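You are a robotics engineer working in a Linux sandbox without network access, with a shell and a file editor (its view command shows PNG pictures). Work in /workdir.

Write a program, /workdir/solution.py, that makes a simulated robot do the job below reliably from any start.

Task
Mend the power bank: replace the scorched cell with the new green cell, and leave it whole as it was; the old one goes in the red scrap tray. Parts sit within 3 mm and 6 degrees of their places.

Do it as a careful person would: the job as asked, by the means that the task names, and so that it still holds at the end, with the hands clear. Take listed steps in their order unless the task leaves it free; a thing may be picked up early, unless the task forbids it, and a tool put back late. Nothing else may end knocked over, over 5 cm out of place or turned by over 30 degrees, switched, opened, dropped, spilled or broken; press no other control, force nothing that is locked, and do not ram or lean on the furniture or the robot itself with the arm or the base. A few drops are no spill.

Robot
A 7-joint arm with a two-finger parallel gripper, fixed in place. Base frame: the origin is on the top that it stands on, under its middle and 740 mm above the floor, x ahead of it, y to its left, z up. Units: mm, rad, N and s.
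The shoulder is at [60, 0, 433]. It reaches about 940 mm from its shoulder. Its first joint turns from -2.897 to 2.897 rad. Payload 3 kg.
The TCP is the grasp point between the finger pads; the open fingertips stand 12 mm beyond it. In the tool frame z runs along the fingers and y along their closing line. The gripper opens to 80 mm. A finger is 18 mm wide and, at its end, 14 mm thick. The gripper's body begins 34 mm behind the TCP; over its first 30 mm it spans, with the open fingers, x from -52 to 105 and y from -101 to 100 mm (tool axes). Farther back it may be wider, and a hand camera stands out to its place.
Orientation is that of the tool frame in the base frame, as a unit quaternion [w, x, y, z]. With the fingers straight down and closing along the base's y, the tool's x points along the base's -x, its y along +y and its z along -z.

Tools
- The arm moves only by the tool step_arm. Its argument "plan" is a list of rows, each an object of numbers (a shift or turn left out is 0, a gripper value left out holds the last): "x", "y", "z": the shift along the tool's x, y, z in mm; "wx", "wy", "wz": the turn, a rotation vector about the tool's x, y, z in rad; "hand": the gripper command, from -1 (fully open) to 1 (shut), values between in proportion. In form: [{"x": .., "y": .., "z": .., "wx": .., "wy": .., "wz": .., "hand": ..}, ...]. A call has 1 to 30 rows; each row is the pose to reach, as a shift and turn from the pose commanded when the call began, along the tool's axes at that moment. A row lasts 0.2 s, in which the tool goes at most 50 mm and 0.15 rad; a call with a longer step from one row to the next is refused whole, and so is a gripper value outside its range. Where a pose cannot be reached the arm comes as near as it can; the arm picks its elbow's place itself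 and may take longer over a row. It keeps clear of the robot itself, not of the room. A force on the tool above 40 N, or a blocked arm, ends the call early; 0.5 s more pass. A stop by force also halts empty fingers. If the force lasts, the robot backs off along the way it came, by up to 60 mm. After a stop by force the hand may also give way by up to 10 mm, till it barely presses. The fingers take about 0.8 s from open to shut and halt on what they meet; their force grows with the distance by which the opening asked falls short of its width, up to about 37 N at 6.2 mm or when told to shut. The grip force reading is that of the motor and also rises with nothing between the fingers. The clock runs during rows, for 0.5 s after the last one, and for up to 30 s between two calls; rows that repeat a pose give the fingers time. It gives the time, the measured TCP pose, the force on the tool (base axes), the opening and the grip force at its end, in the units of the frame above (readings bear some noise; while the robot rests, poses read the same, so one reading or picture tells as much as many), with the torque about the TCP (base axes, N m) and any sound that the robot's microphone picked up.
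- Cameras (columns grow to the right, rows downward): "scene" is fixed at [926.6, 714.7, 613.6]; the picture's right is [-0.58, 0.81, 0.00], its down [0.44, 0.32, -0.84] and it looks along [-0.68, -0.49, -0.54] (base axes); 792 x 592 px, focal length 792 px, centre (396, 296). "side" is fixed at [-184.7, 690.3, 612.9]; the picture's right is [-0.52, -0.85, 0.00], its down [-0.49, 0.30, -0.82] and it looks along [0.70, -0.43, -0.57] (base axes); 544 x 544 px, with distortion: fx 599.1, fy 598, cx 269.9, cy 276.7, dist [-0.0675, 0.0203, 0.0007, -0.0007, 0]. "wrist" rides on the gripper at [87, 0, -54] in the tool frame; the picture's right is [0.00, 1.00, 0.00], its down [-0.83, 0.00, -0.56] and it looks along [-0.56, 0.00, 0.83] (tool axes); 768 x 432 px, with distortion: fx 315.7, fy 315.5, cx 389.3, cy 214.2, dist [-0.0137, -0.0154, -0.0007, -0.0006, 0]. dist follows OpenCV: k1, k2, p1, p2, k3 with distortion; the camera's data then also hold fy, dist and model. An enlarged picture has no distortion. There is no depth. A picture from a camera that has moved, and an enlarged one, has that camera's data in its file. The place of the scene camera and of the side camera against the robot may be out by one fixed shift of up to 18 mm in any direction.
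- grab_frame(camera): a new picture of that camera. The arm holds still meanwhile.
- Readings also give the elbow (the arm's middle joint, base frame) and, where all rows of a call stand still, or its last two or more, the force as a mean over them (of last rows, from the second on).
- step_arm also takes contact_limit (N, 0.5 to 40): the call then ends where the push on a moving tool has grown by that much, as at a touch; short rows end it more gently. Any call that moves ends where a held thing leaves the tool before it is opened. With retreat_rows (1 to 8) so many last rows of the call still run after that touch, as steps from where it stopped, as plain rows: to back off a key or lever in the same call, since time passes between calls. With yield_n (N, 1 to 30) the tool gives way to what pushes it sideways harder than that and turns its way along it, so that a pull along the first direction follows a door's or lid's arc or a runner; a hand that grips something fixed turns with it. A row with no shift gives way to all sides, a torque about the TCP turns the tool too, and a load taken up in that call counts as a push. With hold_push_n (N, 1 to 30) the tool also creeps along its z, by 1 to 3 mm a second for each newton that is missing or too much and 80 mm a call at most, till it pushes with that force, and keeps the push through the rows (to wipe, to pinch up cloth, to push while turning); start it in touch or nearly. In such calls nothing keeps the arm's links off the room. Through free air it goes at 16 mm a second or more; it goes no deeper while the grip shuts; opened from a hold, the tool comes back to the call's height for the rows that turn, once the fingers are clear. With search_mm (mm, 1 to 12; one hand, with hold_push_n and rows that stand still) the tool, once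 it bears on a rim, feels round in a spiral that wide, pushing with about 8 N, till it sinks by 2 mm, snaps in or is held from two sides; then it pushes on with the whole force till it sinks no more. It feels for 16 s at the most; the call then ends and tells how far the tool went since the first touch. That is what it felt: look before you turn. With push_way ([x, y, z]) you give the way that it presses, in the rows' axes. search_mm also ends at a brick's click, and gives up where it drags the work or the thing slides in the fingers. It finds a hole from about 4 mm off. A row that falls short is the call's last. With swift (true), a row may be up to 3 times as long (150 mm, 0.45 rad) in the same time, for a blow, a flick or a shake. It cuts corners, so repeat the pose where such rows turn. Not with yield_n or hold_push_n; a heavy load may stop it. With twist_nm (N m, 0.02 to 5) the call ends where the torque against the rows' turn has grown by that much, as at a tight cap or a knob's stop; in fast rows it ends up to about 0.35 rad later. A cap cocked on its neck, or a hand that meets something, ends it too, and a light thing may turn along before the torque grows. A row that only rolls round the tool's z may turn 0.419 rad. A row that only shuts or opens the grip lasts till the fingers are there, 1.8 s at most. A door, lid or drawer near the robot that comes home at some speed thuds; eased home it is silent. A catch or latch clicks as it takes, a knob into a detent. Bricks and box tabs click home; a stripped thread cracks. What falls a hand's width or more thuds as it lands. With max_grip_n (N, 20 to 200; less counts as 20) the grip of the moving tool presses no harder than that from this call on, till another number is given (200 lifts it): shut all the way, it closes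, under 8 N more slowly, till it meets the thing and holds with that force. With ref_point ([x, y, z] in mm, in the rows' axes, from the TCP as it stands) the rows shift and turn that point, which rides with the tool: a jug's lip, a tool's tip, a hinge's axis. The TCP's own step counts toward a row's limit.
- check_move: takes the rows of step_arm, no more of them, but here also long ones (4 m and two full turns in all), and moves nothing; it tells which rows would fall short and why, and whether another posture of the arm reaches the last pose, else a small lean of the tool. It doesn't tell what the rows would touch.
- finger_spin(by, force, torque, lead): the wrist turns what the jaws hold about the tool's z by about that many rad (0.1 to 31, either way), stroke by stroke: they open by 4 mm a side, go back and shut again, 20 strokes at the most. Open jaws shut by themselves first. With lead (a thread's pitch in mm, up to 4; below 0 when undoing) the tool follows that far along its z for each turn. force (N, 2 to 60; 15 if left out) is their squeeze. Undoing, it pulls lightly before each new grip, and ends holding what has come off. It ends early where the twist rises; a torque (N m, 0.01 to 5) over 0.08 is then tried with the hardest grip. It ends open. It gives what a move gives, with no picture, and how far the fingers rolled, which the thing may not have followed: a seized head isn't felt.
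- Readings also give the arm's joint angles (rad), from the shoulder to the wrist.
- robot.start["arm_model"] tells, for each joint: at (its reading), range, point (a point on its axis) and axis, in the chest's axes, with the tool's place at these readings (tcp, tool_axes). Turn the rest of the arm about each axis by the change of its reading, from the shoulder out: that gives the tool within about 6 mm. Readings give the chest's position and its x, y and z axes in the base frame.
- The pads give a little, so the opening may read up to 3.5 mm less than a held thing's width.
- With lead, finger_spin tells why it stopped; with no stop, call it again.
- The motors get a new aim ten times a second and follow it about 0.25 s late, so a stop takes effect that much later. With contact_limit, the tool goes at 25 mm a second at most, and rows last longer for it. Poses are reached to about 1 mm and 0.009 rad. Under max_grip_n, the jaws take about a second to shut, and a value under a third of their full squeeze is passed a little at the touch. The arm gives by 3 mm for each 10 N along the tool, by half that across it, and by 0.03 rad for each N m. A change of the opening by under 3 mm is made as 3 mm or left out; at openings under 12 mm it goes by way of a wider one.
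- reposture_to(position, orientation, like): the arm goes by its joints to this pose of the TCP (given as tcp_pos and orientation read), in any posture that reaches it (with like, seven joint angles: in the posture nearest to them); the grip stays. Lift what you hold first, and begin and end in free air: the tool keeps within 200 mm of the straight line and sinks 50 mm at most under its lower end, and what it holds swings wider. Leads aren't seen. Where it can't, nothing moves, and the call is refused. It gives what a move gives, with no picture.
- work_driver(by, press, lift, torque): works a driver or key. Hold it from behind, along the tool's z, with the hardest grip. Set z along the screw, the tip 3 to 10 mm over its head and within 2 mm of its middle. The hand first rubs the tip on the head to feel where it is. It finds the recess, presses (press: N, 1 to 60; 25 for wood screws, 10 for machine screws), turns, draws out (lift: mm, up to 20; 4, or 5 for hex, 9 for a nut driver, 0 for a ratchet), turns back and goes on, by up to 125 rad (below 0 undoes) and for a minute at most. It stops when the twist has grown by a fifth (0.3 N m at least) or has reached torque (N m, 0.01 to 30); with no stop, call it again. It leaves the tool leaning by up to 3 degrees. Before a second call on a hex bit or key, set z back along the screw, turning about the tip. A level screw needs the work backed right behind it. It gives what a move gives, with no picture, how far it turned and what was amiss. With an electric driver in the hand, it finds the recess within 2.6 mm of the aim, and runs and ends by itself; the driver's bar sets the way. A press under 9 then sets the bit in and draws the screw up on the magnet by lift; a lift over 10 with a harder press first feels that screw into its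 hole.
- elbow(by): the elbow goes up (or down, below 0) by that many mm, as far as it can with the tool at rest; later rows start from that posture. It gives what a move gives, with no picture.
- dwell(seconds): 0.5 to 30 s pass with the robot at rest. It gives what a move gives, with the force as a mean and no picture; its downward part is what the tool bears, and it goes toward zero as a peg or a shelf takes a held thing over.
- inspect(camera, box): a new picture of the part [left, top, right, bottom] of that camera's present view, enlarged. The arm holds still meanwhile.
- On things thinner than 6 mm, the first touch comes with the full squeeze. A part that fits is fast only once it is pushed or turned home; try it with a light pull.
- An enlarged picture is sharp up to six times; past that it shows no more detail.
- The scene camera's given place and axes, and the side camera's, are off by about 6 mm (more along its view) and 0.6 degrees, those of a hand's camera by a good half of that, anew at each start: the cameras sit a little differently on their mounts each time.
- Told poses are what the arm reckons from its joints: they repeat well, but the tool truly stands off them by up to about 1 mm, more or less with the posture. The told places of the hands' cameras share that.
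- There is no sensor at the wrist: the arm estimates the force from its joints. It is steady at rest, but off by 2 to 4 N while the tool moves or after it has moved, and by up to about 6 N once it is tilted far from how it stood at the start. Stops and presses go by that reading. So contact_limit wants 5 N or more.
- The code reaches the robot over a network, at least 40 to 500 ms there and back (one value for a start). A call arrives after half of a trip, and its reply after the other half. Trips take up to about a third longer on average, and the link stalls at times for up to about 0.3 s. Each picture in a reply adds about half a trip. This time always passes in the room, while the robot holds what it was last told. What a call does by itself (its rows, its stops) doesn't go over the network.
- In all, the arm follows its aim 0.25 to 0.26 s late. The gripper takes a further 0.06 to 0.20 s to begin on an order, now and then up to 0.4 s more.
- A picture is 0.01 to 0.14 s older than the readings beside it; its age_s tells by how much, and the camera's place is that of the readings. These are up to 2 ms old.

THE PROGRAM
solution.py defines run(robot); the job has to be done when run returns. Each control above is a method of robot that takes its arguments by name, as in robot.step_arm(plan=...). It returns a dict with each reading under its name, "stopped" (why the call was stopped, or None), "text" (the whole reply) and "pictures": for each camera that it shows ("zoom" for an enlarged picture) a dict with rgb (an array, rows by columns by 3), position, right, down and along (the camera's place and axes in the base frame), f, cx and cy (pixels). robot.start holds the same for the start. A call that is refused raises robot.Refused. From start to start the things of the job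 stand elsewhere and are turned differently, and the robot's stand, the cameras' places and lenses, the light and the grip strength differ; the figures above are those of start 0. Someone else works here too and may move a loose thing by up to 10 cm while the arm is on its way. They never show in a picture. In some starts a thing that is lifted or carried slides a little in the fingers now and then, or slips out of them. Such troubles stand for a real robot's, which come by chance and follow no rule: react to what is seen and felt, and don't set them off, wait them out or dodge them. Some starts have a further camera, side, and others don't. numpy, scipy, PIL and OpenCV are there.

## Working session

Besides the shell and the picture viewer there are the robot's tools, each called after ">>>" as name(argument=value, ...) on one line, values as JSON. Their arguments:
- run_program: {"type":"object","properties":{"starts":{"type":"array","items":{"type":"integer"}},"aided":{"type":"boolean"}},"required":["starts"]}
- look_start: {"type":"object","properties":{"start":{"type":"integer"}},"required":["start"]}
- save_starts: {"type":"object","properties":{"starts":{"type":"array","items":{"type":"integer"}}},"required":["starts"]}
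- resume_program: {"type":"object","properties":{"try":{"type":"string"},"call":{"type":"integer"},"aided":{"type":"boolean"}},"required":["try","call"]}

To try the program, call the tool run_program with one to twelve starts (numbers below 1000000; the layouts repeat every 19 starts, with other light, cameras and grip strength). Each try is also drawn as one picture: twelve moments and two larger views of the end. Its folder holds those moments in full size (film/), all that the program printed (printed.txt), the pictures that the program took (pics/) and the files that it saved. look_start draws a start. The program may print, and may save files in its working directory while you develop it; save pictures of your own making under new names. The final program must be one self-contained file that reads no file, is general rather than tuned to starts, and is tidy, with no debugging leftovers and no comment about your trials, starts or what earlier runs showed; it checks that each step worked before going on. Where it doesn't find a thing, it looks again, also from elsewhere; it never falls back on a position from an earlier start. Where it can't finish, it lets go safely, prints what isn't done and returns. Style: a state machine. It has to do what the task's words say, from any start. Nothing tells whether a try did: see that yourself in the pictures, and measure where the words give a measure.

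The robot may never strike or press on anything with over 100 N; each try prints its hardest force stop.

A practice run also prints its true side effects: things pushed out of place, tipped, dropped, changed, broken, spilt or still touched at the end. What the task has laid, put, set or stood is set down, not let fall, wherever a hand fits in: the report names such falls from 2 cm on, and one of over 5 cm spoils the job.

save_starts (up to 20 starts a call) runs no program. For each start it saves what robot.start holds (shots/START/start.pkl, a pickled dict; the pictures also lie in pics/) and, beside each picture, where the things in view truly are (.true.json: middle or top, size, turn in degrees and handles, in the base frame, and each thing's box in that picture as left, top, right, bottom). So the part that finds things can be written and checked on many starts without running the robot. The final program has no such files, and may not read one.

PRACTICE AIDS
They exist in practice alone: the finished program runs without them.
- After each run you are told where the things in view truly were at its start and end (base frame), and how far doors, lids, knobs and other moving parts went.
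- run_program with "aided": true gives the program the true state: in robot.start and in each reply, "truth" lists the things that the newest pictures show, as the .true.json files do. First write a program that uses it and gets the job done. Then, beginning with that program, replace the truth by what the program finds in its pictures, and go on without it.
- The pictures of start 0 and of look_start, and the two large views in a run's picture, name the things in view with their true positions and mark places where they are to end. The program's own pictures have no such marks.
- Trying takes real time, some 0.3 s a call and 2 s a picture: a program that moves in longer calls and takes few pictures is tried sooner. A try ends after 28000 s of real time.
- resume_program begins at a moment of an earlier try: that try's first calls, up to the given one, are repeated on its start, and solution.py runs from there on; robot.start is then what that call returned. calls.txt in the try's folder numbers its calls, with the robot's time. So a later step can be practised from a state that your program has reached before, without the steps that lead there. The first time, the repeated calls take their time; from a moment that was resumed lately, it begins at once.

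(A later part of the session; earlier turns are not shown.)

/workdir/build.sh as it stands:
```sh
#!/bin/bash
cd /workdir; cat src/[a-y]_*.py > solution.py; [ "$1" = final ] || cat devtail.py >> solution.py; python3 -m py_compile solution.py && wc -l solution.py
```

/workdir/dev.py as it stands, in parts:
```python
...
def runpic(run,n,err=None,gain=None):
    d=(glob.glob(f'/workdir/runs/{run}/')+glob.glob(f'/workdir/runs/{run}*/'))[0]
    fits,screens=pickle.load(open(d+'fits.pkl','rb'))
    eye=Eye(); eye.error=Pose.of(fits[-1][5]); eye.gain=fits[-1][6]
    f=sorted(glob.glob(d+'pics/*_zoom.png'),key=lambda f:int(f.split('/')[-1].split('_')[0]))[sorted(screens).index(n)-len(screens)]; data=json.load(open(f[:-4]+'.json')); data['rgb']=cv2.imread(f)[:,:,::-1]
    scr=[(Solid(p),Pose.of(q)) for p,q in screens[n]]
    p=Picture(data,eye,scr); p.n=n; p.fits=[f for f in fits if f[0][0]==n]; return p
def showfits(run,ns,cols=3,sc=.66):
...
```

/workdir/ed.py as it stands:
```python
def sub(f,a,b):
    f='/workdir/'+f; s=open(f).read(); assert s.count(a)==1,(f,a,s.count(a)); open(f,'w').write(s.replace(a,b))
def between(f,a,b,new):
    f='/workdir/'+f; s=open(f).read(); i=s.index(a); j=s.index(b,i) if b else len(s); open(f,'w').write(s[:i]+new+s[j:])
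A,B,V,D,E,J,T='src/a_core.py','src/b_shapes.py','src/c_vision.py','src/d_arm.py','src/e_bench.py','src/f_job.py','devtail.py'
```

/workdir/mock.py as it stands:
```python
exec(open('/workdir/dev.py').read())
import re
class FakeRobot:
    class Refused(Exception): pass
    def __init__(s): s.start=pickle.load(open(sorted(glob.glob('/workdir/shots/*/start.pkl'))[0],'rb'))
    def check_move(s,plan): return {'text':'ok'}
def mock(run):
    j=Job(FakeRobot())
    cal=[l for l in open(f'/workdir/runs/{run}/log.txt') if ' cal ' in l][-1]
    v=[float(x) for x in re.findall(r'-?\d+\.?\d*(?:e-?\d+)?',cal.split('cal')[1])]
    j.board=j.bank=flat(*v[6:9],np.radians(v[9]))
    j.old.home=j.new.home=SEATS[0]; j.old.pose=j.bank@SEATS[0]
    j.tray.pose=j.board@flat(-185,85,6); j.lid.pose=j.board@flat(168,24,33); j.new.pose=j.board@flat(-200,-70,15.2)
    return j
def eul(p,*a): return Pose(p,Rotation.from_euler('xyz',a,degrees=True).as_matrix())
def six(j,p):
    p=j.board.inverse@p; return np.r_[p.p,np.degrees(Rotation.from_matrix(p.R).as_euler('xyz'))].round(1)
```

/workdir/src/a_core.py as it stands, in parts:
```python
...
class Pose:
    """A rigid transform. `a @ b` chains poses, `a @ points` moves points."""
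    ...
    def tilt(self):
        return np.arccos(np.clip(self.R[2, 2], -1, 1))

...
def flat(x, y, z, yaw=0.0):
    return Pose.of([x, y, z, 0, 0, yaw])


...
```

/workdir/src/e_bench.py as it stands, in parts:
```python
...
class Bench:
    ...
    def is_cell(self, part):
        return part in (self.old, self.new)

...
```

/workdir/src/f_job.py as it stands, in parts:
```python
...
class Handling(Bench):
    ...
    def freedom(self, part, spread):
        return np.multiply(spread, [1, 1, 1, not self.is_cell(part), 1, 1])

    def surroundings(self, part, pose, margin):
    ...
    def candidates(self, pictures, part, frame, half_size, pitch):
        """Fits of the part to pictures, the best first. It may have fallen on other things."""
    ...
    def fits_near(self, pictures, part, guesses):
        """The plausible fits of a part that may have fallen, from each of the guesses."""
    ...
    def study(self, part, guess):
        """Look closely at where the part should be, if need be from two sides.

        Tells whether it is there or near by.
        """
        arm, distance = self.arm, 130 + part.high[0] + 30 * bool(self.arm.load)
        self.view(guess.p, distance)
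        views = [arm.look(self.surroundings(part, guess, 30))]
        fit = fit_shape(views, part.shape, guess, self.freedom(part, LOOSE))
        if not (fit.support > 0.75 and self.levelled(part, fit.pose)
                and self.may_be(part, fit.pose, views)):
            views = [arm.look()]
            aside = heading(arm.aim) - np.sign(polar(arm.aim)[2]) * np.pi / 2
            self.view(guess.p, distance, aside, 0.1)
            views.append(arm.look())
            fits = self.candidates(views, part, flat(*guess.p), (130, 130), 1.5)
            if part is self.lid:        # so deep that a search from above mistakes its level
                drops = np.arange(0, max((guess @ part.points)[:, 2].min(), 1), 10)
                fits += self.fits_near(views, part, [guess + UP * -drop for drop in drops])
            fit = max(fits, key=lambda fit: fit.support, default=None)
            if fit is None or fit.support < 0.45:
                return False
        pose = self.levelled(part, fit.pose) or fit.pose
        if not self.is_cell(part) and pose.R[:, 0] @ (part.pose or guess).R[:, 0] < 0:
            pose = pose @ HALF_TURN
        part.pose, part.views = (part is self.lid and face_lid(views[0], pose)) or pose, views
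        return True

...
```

```bash
cd /workdir; grep "fit red\|found scrap" runs/054_start47/log.txt | cut -c1-130; grep -h "found scrap tray \[-23" runs/*/log.txt | awk '{print $5,$6,$10}' | tr '\n' ' '
```

```text
[29]   fit red [29] [-233.52, 8.18, 6.04, -22.19, -2.38, 92.53] sup 0.90
[87]   fit red [87] [-229.93, 7.84, 12.98, -21.95, -0.15, 93.3] sup 0.70
[91]   fit red [88, 91] [-233.71, -5.02, 5.35, -1.81, -0.1, 93.31] sup 0.58
[91]   fit red [88, 91] [-258.62, 29.0, 5.86, -0.42, -0.51, 3.23] sup 0.38
[91]   fit red [88, 91] [-256.13, -15.48, 5.92, 0.61, -0.35, 3.37] sup 0.36
[91]   fit red [88, 91] [-213.97, 32.29, 4.67, 0.34, -0.27, 3.19] sup 0.31
[91]   found scrap tray [-233.71, -5.02, 6.0, 0.0, 0.0, 93.31]
[113]   fit red [113] [-234.77, -5.07, 6.0, 0.0, 0.0, 93.12] sup 0.43
[122]   fit red [122] [-234.3, -6.33, 4.86, -0.12, 0.02, 93.33] sup 0.68
[126]   fit red [123, 126] [-234.63, 8.09, 5.51, -1.73, -0.54, 93.2] sup 0.99
[126]   found scrap tray [-234.63, 8.09, 6.0, 0.0, 0.0, 93.2]
[254]   fit red [254] [-235.42, 8.06, 5.39, 1.06, 0.11, 93.34] sup 1.00
[254]   found scrap tray [-235.42, 8.06, 6.0, 0.0, 0.0, 93.34]
[-235.11, 7.74, 93.32] [-235.54, 7.98, 93.32] [-235.08, 7.56, 93.33] [-235.22, 7.42, 93.31] [-235.23, 7.47, 93.3] [-235.49, 7.49, 93.33] [-235.2, 7.55, 93.3] [-235.69, 7.78, 93.3] [-235.16, 7.81, 93.34] [-234.99, 6.94, 93.47] [-235.45, 7.28, 93.33] [-235.0, 7.4, 93.34] [-235.4, 7.52, 93.43] [-235.62, 7.67, 93.27] [-234.93, 7.5, 93.33] [-235.56, 7.62, 93.24] [-235.67, 7.9, 93.28] [-234.78, 8.01, 93.23] [-235.0, 7.98, 93.28] [-234.52, 7.49, 93.28] [-235.09, 7.85, 93.3] [-235.32, 7.29, 93.32] [-235.89, 7.26, 93.27] [-235.7, 7.91, 93.32] [-234.75, 7.74, 93.22] [-234.89, 7.68, 93.25] [-235.47, 7.69, 93.32] [-234.99, 7.43, 93.35] [-235.68, 7.53, 93.28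] [-235.56, 7.8, 93.3] [-234.8, 8.24, 93.33] [-235.05, 8.14, 93.31] [-235.46, 8.34, 93.34] [-233.71, -5.02, 93.31] [-234.63, 8.09, 93.2] [-235.42, 8.06, 93.34] [-235.18, 8.62, 93.22] [-235.33, 8.55, 93.29] [-235.09, 8.4, 93.32] 
```

```bash
cd /workdir; python3 -c "
exec(open('dev.py').read())
showfits('054_start47',[29,87,88,91,113,122])
"
```

```text
(no output)
```

View /workdir/tmp/m.png

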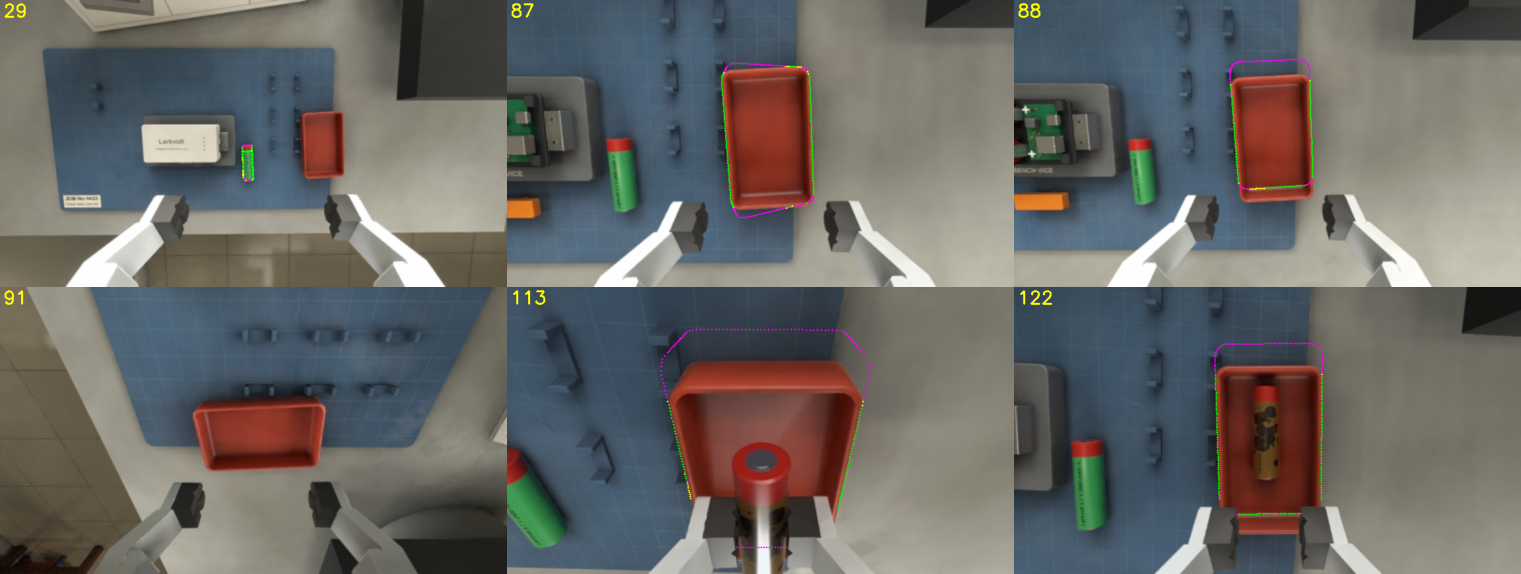

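```bash
cd /workdir; cat > tmp/t.py <<'E'
exec(open('/workdir/mock.py').read())
import glob
def trial(run):
    j=mock(run); j.arm.load=None
    L=open(f'/workdir/runs/{run}/log.txt').read()
    sets=sorted({m for m in re.findall(r'fit red (\[[\d, ]+\])',L)},key=lambda s:eval(s)[0])[:3]
    for s in sets:
        ns=eval(s); ps=[runpic(run,n) for n in ns]; out=[]
        for variant in (0,1,2):
            j.freedom=(lambda part,spread: np.multiply(spread,[1,1,1,1,1,1])) if variant==0 else (lambda part,spread: np.multiply(spread,[1,1,1,0,0,1]))
            j.tray.postures=[Pose()] if variant<2 else [Pose(),Pose([9,0,0]),Pose([-9,0,0])]
            fits=j.candidates(ps,j.tray,j.board,(380,240),2.0) if len(ps)==1 else j.candidates(ps,j.tray,flat(*(j.board@[-230,8,6])),(130,130),1.5)
            out.append((six(j,fits[0].pose)[:5].tolist(),round(fits[0].support,2)) if fits else None)
        print(run,ns,*out)
for r in ['054_start47','056_start4018','055_start4000','055_start4006']: trial(r)
E
python3 tmp/t.py
```

```text
054_start47 [29] ([-233.5, 8.2, 6.1, -22.2, -2.4], 0.9) ([-236.9, 7.1, 3.2, 0.0, 0.0], 0.54) ([-236.2, 6.8, -1.2, 0.0, 0.0], 0.65)
054_start47 [87] ([-235.0, 8.1, 5.6, 0.1, -0.6], 1.0) ([-235.0, 8.1, 5.7, 0.0, 0.0], 1.0) ([-235.0, 8.1, 5.7, 0.0, 0.0], 1.0)
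054_start47 [88, 91] ([-234.4, 8.1, 5.5, -1.9, -0.1], 0.99) ([-235.0, 8.0, 5.7, 0.0, 0.0], 0.96) ([-235.0, 8.0, 5.7, 0.0, 0.0], 0.96)
056_start4018 [29] ([-235.9, 9.6, 1.9, -19.9, -4.4], 0.88) ([-238.4, 8.1, 1.4, 0.0, 0.0], 0.63) ([-235.1, 7.5, 3.0, 0.0, 0.0], 0.69)
056_start4018 [87] ([-235.2, 8.6, 5.2, 0.1, -0.5], 1.0) ([-235.2, 8.6, 5.3, 0.0, 0.0], 1.0) ([-235.2, 8.6, 5.3, 0.0, 0.0], 1.0)
056_start4018 [88, 91] ([-235.2, 8.6, 5.4, -0.1, -0.2], 0.98) ([-235.2, 8.6, 5.4, 0.0, 0.0], 0.97) ([-235.2, 8.6, 5.4, 0.0, 0.0], 0.97)
055_start4000 [29] ([-186.3, 86.4, -2.9, -2.7, 3.5], 0.83) ([-184.5, 85.9, 1.0, 0.0, 0.0], 0.85) ([-184.5, 85.8, 1.0, 0.0, 0.0], 0.86)
055_start4000 [90] ([-185.0, 85.0, 5.4, -0.6, -0.2], 1.0) ([-185.0, 85.2, 5.4, 0.0, 0.0], 1.0) ([-185.0, 85.2, 5.4, 0.0, 0.0], 1.0)
055_start4000 [110] ([-185.5, 84.8, 5.5, -0.2, 0.4], 0.99) ([-185.4, 84.8, 5.6, 0.0, 0.0], 0.99) ([-185.4, 84.8, 5.6, 0.0, 0.0], 0.99)
055_start4006 [29] ([-185.2, 83.5, 10.2, -1.9, 4.1], 0.9) ([-183.6, 84.2, 7.9, 0.0, 0.0], 0.88) ([-183.6, 84.2, 8.1, 0.0, 0.0], 0.89)
055_start4006 [87] ([-184.9, 85.1, 5.5, -1.0, -0.1], 1.0) ([-184.9, 85.4, 5.5, 0.0, 0.0], 1.0) ([-184.9, 85.4, 5.5, 0.0, 0.0], 1.0)
055_start4006 [108] ([-185.6, 84.7, 6.1, -0.6, 0.1], 0.98) ([-185.6, 84.8, 6.1, 0.0, 0.0], 0.98) ([-185.6, 84.8, 6.1, 0.0, 0.0], 0.98)
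```

```bash
cd /workdir; python3 - <<'E'
exec(open('ed.py').read())
sub(J,'''        return np.multiply(spread, [1, 1, 1, not self.is_cell(part), 1, 1])
''','''        """The spread, but for a cell's roll, which doesn't show, and the tray's tilt."""
        tilts = part is not self.tray
        return np.multiply(spread, [1, 1, 1, tilts and not self.is_cell(part), tilts, 1])
''')
sub(J,'''            fits = self.candidates(views, part, flat(*guess.p), (130, 130), 1.5)
''','''            fits = self.candidates(views, part, flat(*guess.p), (130, 130), 1.5)
            fits += self.fits_near(views, part, [fit.pose])
''')
E
./build.sh; awk 'length > 100' src/*.py
```

```text
1854 solution.py
```

>>> run_program(starts=[6013,6032,6016,6035,6011,6030,6020,6039,6006,6019,6021,6017])

```text
start 6013: the program ran to its end; ended at 648 s after 542 calls; force stops 0; side effects: none; picture: runs/066_start6013/film.png
truly, at the start (base frame, mm): green cell middle [373.0, 320.0, 15.0], turned -88.0 degrees; power bank lid middle [475.0, 280.0, 49.0], turned -180.0 degrees; red scrap tray top [240.0, 288.0, 10.0], turned -87.0 degrees; power bank leaflet middle [446.0, -37.0, 133.0], turned -172.0 degrees; clamped power bank middle [475.0, 280.0, 29.0], turned -180.0 degrees; blue job board middle [475.0, 265.0, 9.0], turned -180.0 degrees; scrap tray middle [240.0, 288.0, 19.0], turned -87.0 degrees
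truly, at the end (base frame, mm): green cell middle [491.0, 264.0, 45.0], turned -180.0 degrees; green cell middle [491.0, 295.0, 45.0], turned -180.0 degrees; cell strap middle [463.0, 364.0, 14.0], turned 90.0 degrees; power bank lid middle [643.0, 304.0, 20.0], turned -180.0 degrees; scorched cell middle [240.0, 288.0, 19.0], turned -87.0 degrees; red scrap tray top [240.0, 288.0, 10.0], turned -87.0 degrees; scrap tray middle [240.0, 288.0, 19.0], turned -87.0 degrees; clamped power bank middle [475.0, 280.0, 29.0], turned -180.0 degrees; blue job board middle [475.0, 265.0, 9.0], turned -180.0 degrees; power bank leaflet middle [446.0, -37.0, 133.0], turned -172.0 degrees
While putting in the new cell: the new cell has to be gripped anew.
While putting in the new cell: the new cell has left the fingers.
While putting in the new cell: the new cell has to be gripped anew.
While putting in the new cell: the new cell has left the fingers.
While putting the strap back: the strap has to be gripped anew.
While putting the strap back: there is no way to grip the strap.
While putting the strap back: there is no way to grip the strap.
While putting the strap back: there is no way to grip the strap.
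While putting the strap back: there is no way to grip the strap.
While putting the strap back: there is no way to grip the strap.
While putting the strap back: there is no way to grip the strap.
While putting the strap back: there is no way to grip the strap.
While putting the strap back: there is no way to grip the strap.
While putting the strap back: there is no way to grip the strap.
While putting the strap back: there is no way to grip the strap.
While putting the strap back: there is no way to grip the strap.
While putting the strap back: there is no way to grip the strap.
While putting the strap back: there is no way to grip the strap.
Not done: putting the strap back; putting the lid back; checking the result

start 6032: the program ran to its end; ended at 280 s after 236 calls; force stops 0; side effects: none; picture: runs/066_start6032/film.png
truly, at the start (base frame, mm): green cell middle [373.0, 320.0, 15.0], turned -88.0 degrees; power bank lid middle [475.0, 280.0, 49.0], turned -180.0 degrees; red scrap tray top [240.0, 288.0, 10.0], turned -87.0 degrees; clamped power bank middle [475.0, 280.0, 29.0], turned -180.0 degrees; blue job board middle [475.0, 265.0, 9.0], turned -180.0 degrees; scrap tray middle [240.0, 288.0, 19.0], turned -87.0 degrees; power bank leaflet middle [446.0, -37.0, 133.0], turned -172.0 degrees
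truly, at the end (base frame, mm): green cell middle [491.0, 295.0, 45.0], turned -180.0 degrees; power bank lid middle [475.0, 280.0, 49.0], turned -180.0 degrees; scorched cell middle [243.0, 288.0, 19.0], turned -87.0 degrees; red scrap tray top [240.0, 288.0, 10.0], turned -87.0 degrees; clamped power bank middle [475.0, 280.0, 29.0], turned -180.0 degrees; blue job board middle [475.0, 265.0, 9.0], turned -180.0 degrees; scrap tray middle [240.0, 288.0, 19.0], turned -87.0 degrees; power bank leaflet middle [446.0, -37.0, 133.0], turned -172.0 degrees
While putting in the new cell: the new cell has to be gripped anew.
The power bank is mended and the scorched cell is in the scrap tray.

start 6016: the program ran to its end; ended at 303 s after 356 calls; force stops 0; side effects: none; picture: runs/066_start6016/film.png
truly, at the start (base frame, mm): green cell middle [187.0, 266.0, 15.0], turned -28.0 degrees; power bank lid middle [425.0, 280.0, 49.0], turned -180.0 degrees; red scrap tray top [240.0, 365.0, 10.0], turned -180.0 degrees; scrap tray middle [240.0, 365.0, 19.0], turned -180.0 degrees; clamped power bank middle [425.0, 280.0, 29.0], turned -180.0 degrees; blue job board middle [425.0, 265.0, 9.0], turned -180.0 degrees
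truly, at the end (base frame, mm): green cell middle [441.0, 295.0, 45.0], turned 180.0 degrees; power bank lid middle [425.0, 280.0, 49.0], turned -180.0 degrees; scorched cell middle [240.0, 364.0, 19.0], turned 180.0 degrees; red scrap tray top [240.0, 365.0, 10.0], turned 180.0 degrees; clamped power bank middle [425.0, 280.0, 29.0], turned 180.0 degrees; blue job board middle [425.0, 265.0, 9.0], turned -180.0 degrees; scrap tray middle [240.0, 365.0, 19.0], turned 180.0 degrees; power bank leaflet middle [505.0, -23.0, 133.0], turned 175.0 degrees
While putting in the new cell: the new cell has to be gripped anew.
The power bank is mended and the scorched cell is in the scrap tray.

start 6035: the program ran to its end; ended at 304 s after 342 calls; force stops 0; side effects: none; picture: runs/066_start6035/film.png
truly, at the start (base frame, mm): green cell middle [187.0, 266.0, 15.0], turned -28.0 degrees; power bank lid middle [425.0, 280.0, 49.0], turned -180.0 degrees; red scrap tray top [240.0, 365.0, 10.0], turned -180.0 degrees; clamped power bank middle [425.0, 280.0, 29.0], turned -180.0 degrees; blue job board middle [425.0, 265.0, 9.0], turned -180.0 degrees; scrap tray middle [240.0, 365.0, 19.0], turned -180.0 degrees; power bank leaflet middle [505.0, -23.0, 133.0], turned 175.0 degrees
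truly, at the end (base frame, mm): green cell middle [442.0, 296.0, 45.0], turned -180.0 degrees; power bank lid middle [425.0, 280.0, 49.0], turned -180.0 degrees; scorched cell middle [239.0, 361.0, 19.0], turned 180.0 degrees; red scrap tray top [240.0, 365.0, 10.0], turned -180.0 degrees; clamped power bank middle [425.0, 280.0, 29.0], turned -180.0 degrees; blue job board middle [425.0, 265.0, 9.0], turned -180.0 degrees; scrap tray middle [240.0, 365.0, 19.0], turned -180.0 degrees; power bank leaflet middle [505.0, -23.0, 133.0], turned 175.0 degrees
While putting in the new cell: the new cell has to be gripped anew.
The power bank is mended and the scorched cell is in the scrap tray.

start 6011: the program ran to its end; ended at 232 s after 212 calls; force stops 0; side effects: none; picture: runs/066_start6011/film.png
truly, at the start (base frame, mm): green cell middle [253.0, -23.0, 15.0], turned 83.0 degrees; power bank lid middle [463.0, -138.0, 49.0], turned 135.0 degrees; red scrap tray top [392.0, 53.0, 10.0], turned 135.0 degrees; scrap tray middle [392.0, 53.0, 19.0], turned 135.0 degrees; clamped power bank middle [463.0, -138.0, 29.0], turned 135.0 degrees; blue job board middle [453.0, -148.0, 9.0], turned 135.0 degrees
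truly, at the end (base frame, mm): green cell middle [486.0, -138.0, 45.0], turned 135.0 degrees; power bank lid middle [463.0, -138.0, 49.0], turned 135.0 degrees; scorched cell middle [393.0, 55.0, 19.0], turned 135.0 degrees; red scrap tray top [392.0, 53.0, 10.0], turned 135.0 degrees; clamped power bank middle [463.0, -138.0, 29.0], turned 135.0 degrees; blue job board middle [453.0, -149.0, 9.0], turned 135.0 degrees; scrap tray middle [392.0, 53.0, 19.0], turned 135.0 degrees; power bank leaflet middle [199.0, -325.0, 133.0], turned 139.0 degrees
The power bank is mended and the scorched cell is in the scrap tray.

start 6030: the program ran to its end; ended at 337 s after 234 calls; force stops 0; side effects: none; picture: runs/066_start6030/film.png
truly, at the start (base frame, mm): green cell middle [253.0, -23.0, 15.0], turned 83.0 degrees; power bank lid middle [463.0, -138.0, 49.0], turned 135.0 degrees; red scrap tray top [392.0, 53.0, 10.0], turned 135.0 degrees; power bank leaflet middle [199.0, -325.0, 133.0], turned 139.0 degrees; clamped power bank middle [463.0, -138.0, 29.0], turned 135.0 degrees; blue job board middle [453.0, -148.0, 9.0], turned 135.0 degrees; scrap tray middle [392.0, 53.0, 19.0], turned 135.0 degrees
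truly, at the end (base frame, mm): green cell middle [486.0, -138.0, 45.0], turned 135.0 degrees; power bank lid middle [463.0, -138.0, 49.0], turned 135.0 degrees; scorched cell middle [390.0, 51.0, 19.0], turned 135.0 degrees; red scrap tray top [392.0, 53.0, 10.0], turned 135.0 degrees; clamped power bank middle [463.0, -138.0, 29.0], turned 135.0 degrees; blue job board middle [453.0, -148.0, 9.0], turned 135.0 degrees; scrap tray middle [392.0, 53.0, 19.0], turned 135.0 degrees; power bank leaflet middle [199.0, -325.0, 133.0], turned 139.0 degrees
While putting the lid back: the lid is not where it was expected.
The power bank is mended and the scorched cell is in the scrap tray.

start 6020: the program ran to its end; ended at 278 s after 246 calls; force stops 0; side effects: none; picture: runs/066_start6020/film.png
truly, at the start (base frame, mm): green cell middle [262.0, -6.0, 15.0], turned -122.0 degrees; power bank lid middle [463.0, -138.0, 49.0], turned 135.0 degrees; red scrap tray top [392.0, 53.0, 10.0], turned 135.0 degrees; clamped power bank middle [463.0, -138.0, 29.0], turned 135.0 degrees; blue job board middle [453.0, -148.0, 9.0], turned 135.0 degrees; scrap tray middle [392.0, 53.0, 19.0], turned 135.0 degrees; power bank leaflet middle [232.0, -331.0, 133.0], turned 136.0 degrees
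truly, at the end (base frame, mm): green cell middle [486.0, -138.0, 45.0], turned 135.0 degrees; power bank lid middle [463.0, -138.0, 49.0], turned 135.0 degrees; scorched cell middle [389.0, 52.0, 19.0], turned 135.0 degrees; red scrap tray top [392.0, 53.0, 10.0], turned 135.0 degrees; clamped power bank middle [463.0, -138.0, 29.0], turned 135.0 degrees; blue job board middle [453.0, -148.0, 9.0], turned 135.0 degrees; scrap tray middle [392.0, 53.0, 19.0], turned 135.0 degrees; power bank leaflet middle [232.0, -331.0, 133.0], turned 136.0 degrees
While putting in the new cell: a pose is out of reach.
While putting in the new cell: the new cell has to be gripped anew.
The power bank is mended and the scorched cell is in the scrap tray.

start 6039: the program ran to its end; ended at 246 s after 221 calls; force stops 0; side effects: none; picture: runs/066_start6039/film.png
truly, at the start (base frame, mm): green cell middle [262.0, -6.0, 15.0], turned -122.0 degrees; power bank lid middle [463.0, -138.0, 49.0], turned 135.0 degrees; red scrap tray top [392.0, 53.0, 10.0], turned 135.0 degrees; clamped power bank middle [463.0, -138.0, 29.0], turned 135.0 degrees; blue job board middle [453.0, -148.0, 9.0], turned 135.0 degrees; power bank leaflet middle [232.0, -331.0, 133.0], turned 136.0 degrees; scrap tray middle [392.0, 53.0, 19.0], turned 135.0 degrees
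truly, at the end (base frame, mm): green cell middle [485.0, -138.0, 45.0], turned 135.0 degrees; power bank lid middle [463.0, -138.0, 49.0], turned 135.0 degrees; scorched cell middle [391.0, 55.0, 19.0], turned 135.0 degrees; red scrap tray top [392.0, 53.0, 10.0], turned 135.0 degrees; clamped power bank middle [463.0, -138.0, 29.0], turned 135.0 degrees; blue job board middle [453.0, -148.0, 9.0], turned 135.0 degrees; scrap tray middle [392.0, 53.0, 19.0], turned 135.0 degrees; power bank leaflet middle [232.0, -331.0, 133.0], turned 136.0 degrees
The power bank is mended and the scorched cell is in the scrap tray.

start 6006: the program ran to its end; ended at 264 s after 235 calls; force stops 0; side effects: none; picture: runs/066_start6006/film.png
truly, at the start (base frame, mm): green cell middle [214.0, 267.0, 15.0], turned -85.0 degrees; power bank lid middle [425.0, 280.0, 49.0], turned -180.0 degrees; red scrap tray top [240.0, 365.0, 10.0], turned -180.0 degrees; scrap tray middle [240.0, 365.0, 19.0], turned -180.0 degrees; clamped power bank middle [425.0, 280.0, 29.0], turned -180.0 degrees; blue job board middle [425.0, 265.0, 9.0], turned -180.0 degrees
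truly, at the end (base frame, mm): green cell middle [442.0, 296.0, 45.0], turned -180.0 degrees; power bank lid middle [425.0, 280.0, 49.0], turned -180.0 degrees; scorched cell middle [241.0, 362.0, 19.0], turned 180.0 degrees; red scrap tray top [240.0, 365.0, 10.0], turned 180.0 degrees; clamped power bank middle [425.0, 280.0, 29.0], turned -180.0 degrees; blue job board middle [425.0, 265.0, 9.0], turned 180.0 degrees; scrap tray middle [240.0, 365.0, 19.0], turned 180.0 degrees; power bank leaflet middle [401.0, -27.0, 133.0], turned 172.0 degrees
While putting the lid back: the lid is not where it was expected.
While putting the lid back: the lid is not where it was expected.
The power bank is mended and the scorched cell is in the scrap tray.

start 6019: the program ran to its end; ended at 242 s after 227 calls; force stops 0; side effects: none; picture: runs/066_start6019/film.png
truly, at the start (base frame, mm): green cell middle [250.0, 243.0, 17.0], turned -25.0 degrees; power bank lid middle [475.0, 280.0, 49.0], turned -180.0 degrees; red scrap tray top [290.0, 365.0, 10.0], turned -180.0 degrees; power bank leaflet middle [378.0, -24.0, 133.0], turned 174.0 degrees; clamped power bank middle [475.0, 280.0, 29.0], turned -180.0 degrees; blue job board middle [475.0, 265.0, 9.0], turned -180.0 degrees
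truly, at the end (base frame, mm): green cell middle [491.0, 295.0, 45.0], turned -180.0 degrees; power bank lid middle [475.0, 280.0, 49.0], turned -180.0 degrees; scorched cell middle [290.0, 367.0, 19.0], turned -180.0 degrees; red scrap tray top [290.0, 365.0, 10.0], turned 180.0 degrees; clamped power bank middle [475.0, 280.0, 29.0], turned -180.0 degrees; blue job board middle [475.0, 265.0, 9.0], turned 180.0 degrees; scrap tray middle [290.0, 365.0, 19.0], turned 180.0 degrees; power bank leaflet middle [378.0, -24.0, 133.0], turned 174.0 degrees
While putting the strap back: the strap is not in its place.
The power bank is mended and the scorched cell is in the scrap tray.

start 6021: the program ran to its end; ended at 382 s after 233 calls; force stops 0; side effects: none; picture: runs/066_start6021/film.png
truly, at the start (base frame, mm): green cell middle [203.0, 274.0, 15.0], turned -27.0 degrees; power bank lid middle [425.0, 280.0, 49.0], turned -180.0 degrees; red scrap tray top [240.0, 365.0, 10.0], turned -180.0 degrees; scrap tray middle [240.0, 365.0, 19.0], turned -180.0 degrees; clamped power bank middle [425.0, 280.0, 29.0], turned -180.0 degrees; blue job board middle [425.0, 265.0, 9.0], turned -180.0 degrees
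truly, at the end (base frame, mm): green cell middle [441.0, 296.0, 45.0], turned -180.0 degrees; power bank lid middle [425.0, 280.0, 49.0], turned -180.0 degrees; scorched cell middle [240.0, 361.0, 19.0], turned 180.0 degrees; red scrap tray top [240.0, 365.0, 10.0], turned 180.0 degrees; clamped power bank middle [425.0, 280.0, 29.0], turned -180.0 degrees; blue job board middle [425.0, 265.0, 9.0], turned 180.0 degrees; scrap tray middle [240.0, 365.0, 19.0], turned 180.0 degrees; power bank leaflet middle [421.0, -36.0, 133.0], turned -177.0 degrees
The power bank is mended and the scorched cell is in the scrap tray.

start 6017: the program ran to its end; ended at 267 s after 221 calls; force stops 0; side effects: none; picture: runs/066_start6017/film.png
truly, at the start (base frame, mm): green cell middle [259.0, 257.0, 15.0], turned -98.0 degrees; power bank lid middle [475.0, 280.0, 49.0], turned -180.0 degrees; red scrap tray top [290.0, 365.0, 10.0], turned -180.0 degrees; power bank leaflet middle [488.0, -27.0, 133.0], turned 174.0 degrees
truly, at the end (base frame, mm): green cell middle [491.0, 295.0, 45.0], turned 180.0 degrees; power bank lid middle [475.0, 280.0, 49.0], turned -180.0 degrees; scorched cell middle [289.0, 363.0, 19.0], turned -180.0 degrees; red scrap tray top [290.0, 365.0, 10.0], turned -180.0 degrees; clamped power bank middle [475.0, 280.0, 29.0], turned 180.0 degrees; blue job board middle [475.0, 265.0, 9.0], turned 180.0 degrees; scrap tray middle [290.0, 365.0, 19.0], turned -180.0 degrees; power bank leaflet middle [488.0, -27.0, 133.0], turned 174.0 degrees
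The power bank is mended and the scorched cell is in the scrap tray.
```

```bash
cd /workdir && ls && ls runs | tail -20 && wc -l src/*.py && cat lg.sh st.sh
```

```text
__pycache__
build.sh
cal1.py
cover_tail.py
dev.py
devtail.py
drops.sh
ed.py
ex1.py
ex10.py
ex11.py
ex2.py
ex3.py
ex4.py
ex5.py
ex6.py
ex7.py
ex8.py
ex9.py
feas.py
force_tail.py
geo.py
lg.sh
lib.py
margins.py
mock.py
mont.py
moved.py
pics
post.py
rep.py
resume_tail.py
runs
sf.py
shots
solution.py
src
st.sh
start0
tmp
063_start5023
064_start1
064_start12
064_start14
064_start7
065_start12
065_start14
065_start7
066_start6006
066_start6011
066_start6013
066_start6016
066_start6017
066_start6019
066_start6020
066_start6021
066_start6030
066_start6032
066_start6035
066_start6039
  101 src/a_core.py
  103 src/b_shapes.py
  310 src/c_vision.py
  224 src/d_arm.py
  335 src/e_bench.py
  667 src/f_job.py
 1740 total
#!/bin/bash
# lg.sh run from to : compact log
grep -v "   step\|   check\|  fit \|\]  [a-z_]* *[a-z ]*$" runs/$1/log.txt | awk -v a=$2 -v b=$3 '{n=substr($1,2)+0} n>=a && n<=b' | cut -c1-${4:-140}
#!/bin/bash
awk -v a=$2 -v b=$3 '{n=substr($1,2)+0} n>=a && n<=b' runs/$1/log.txt | cut -c1-${4:-170}
```

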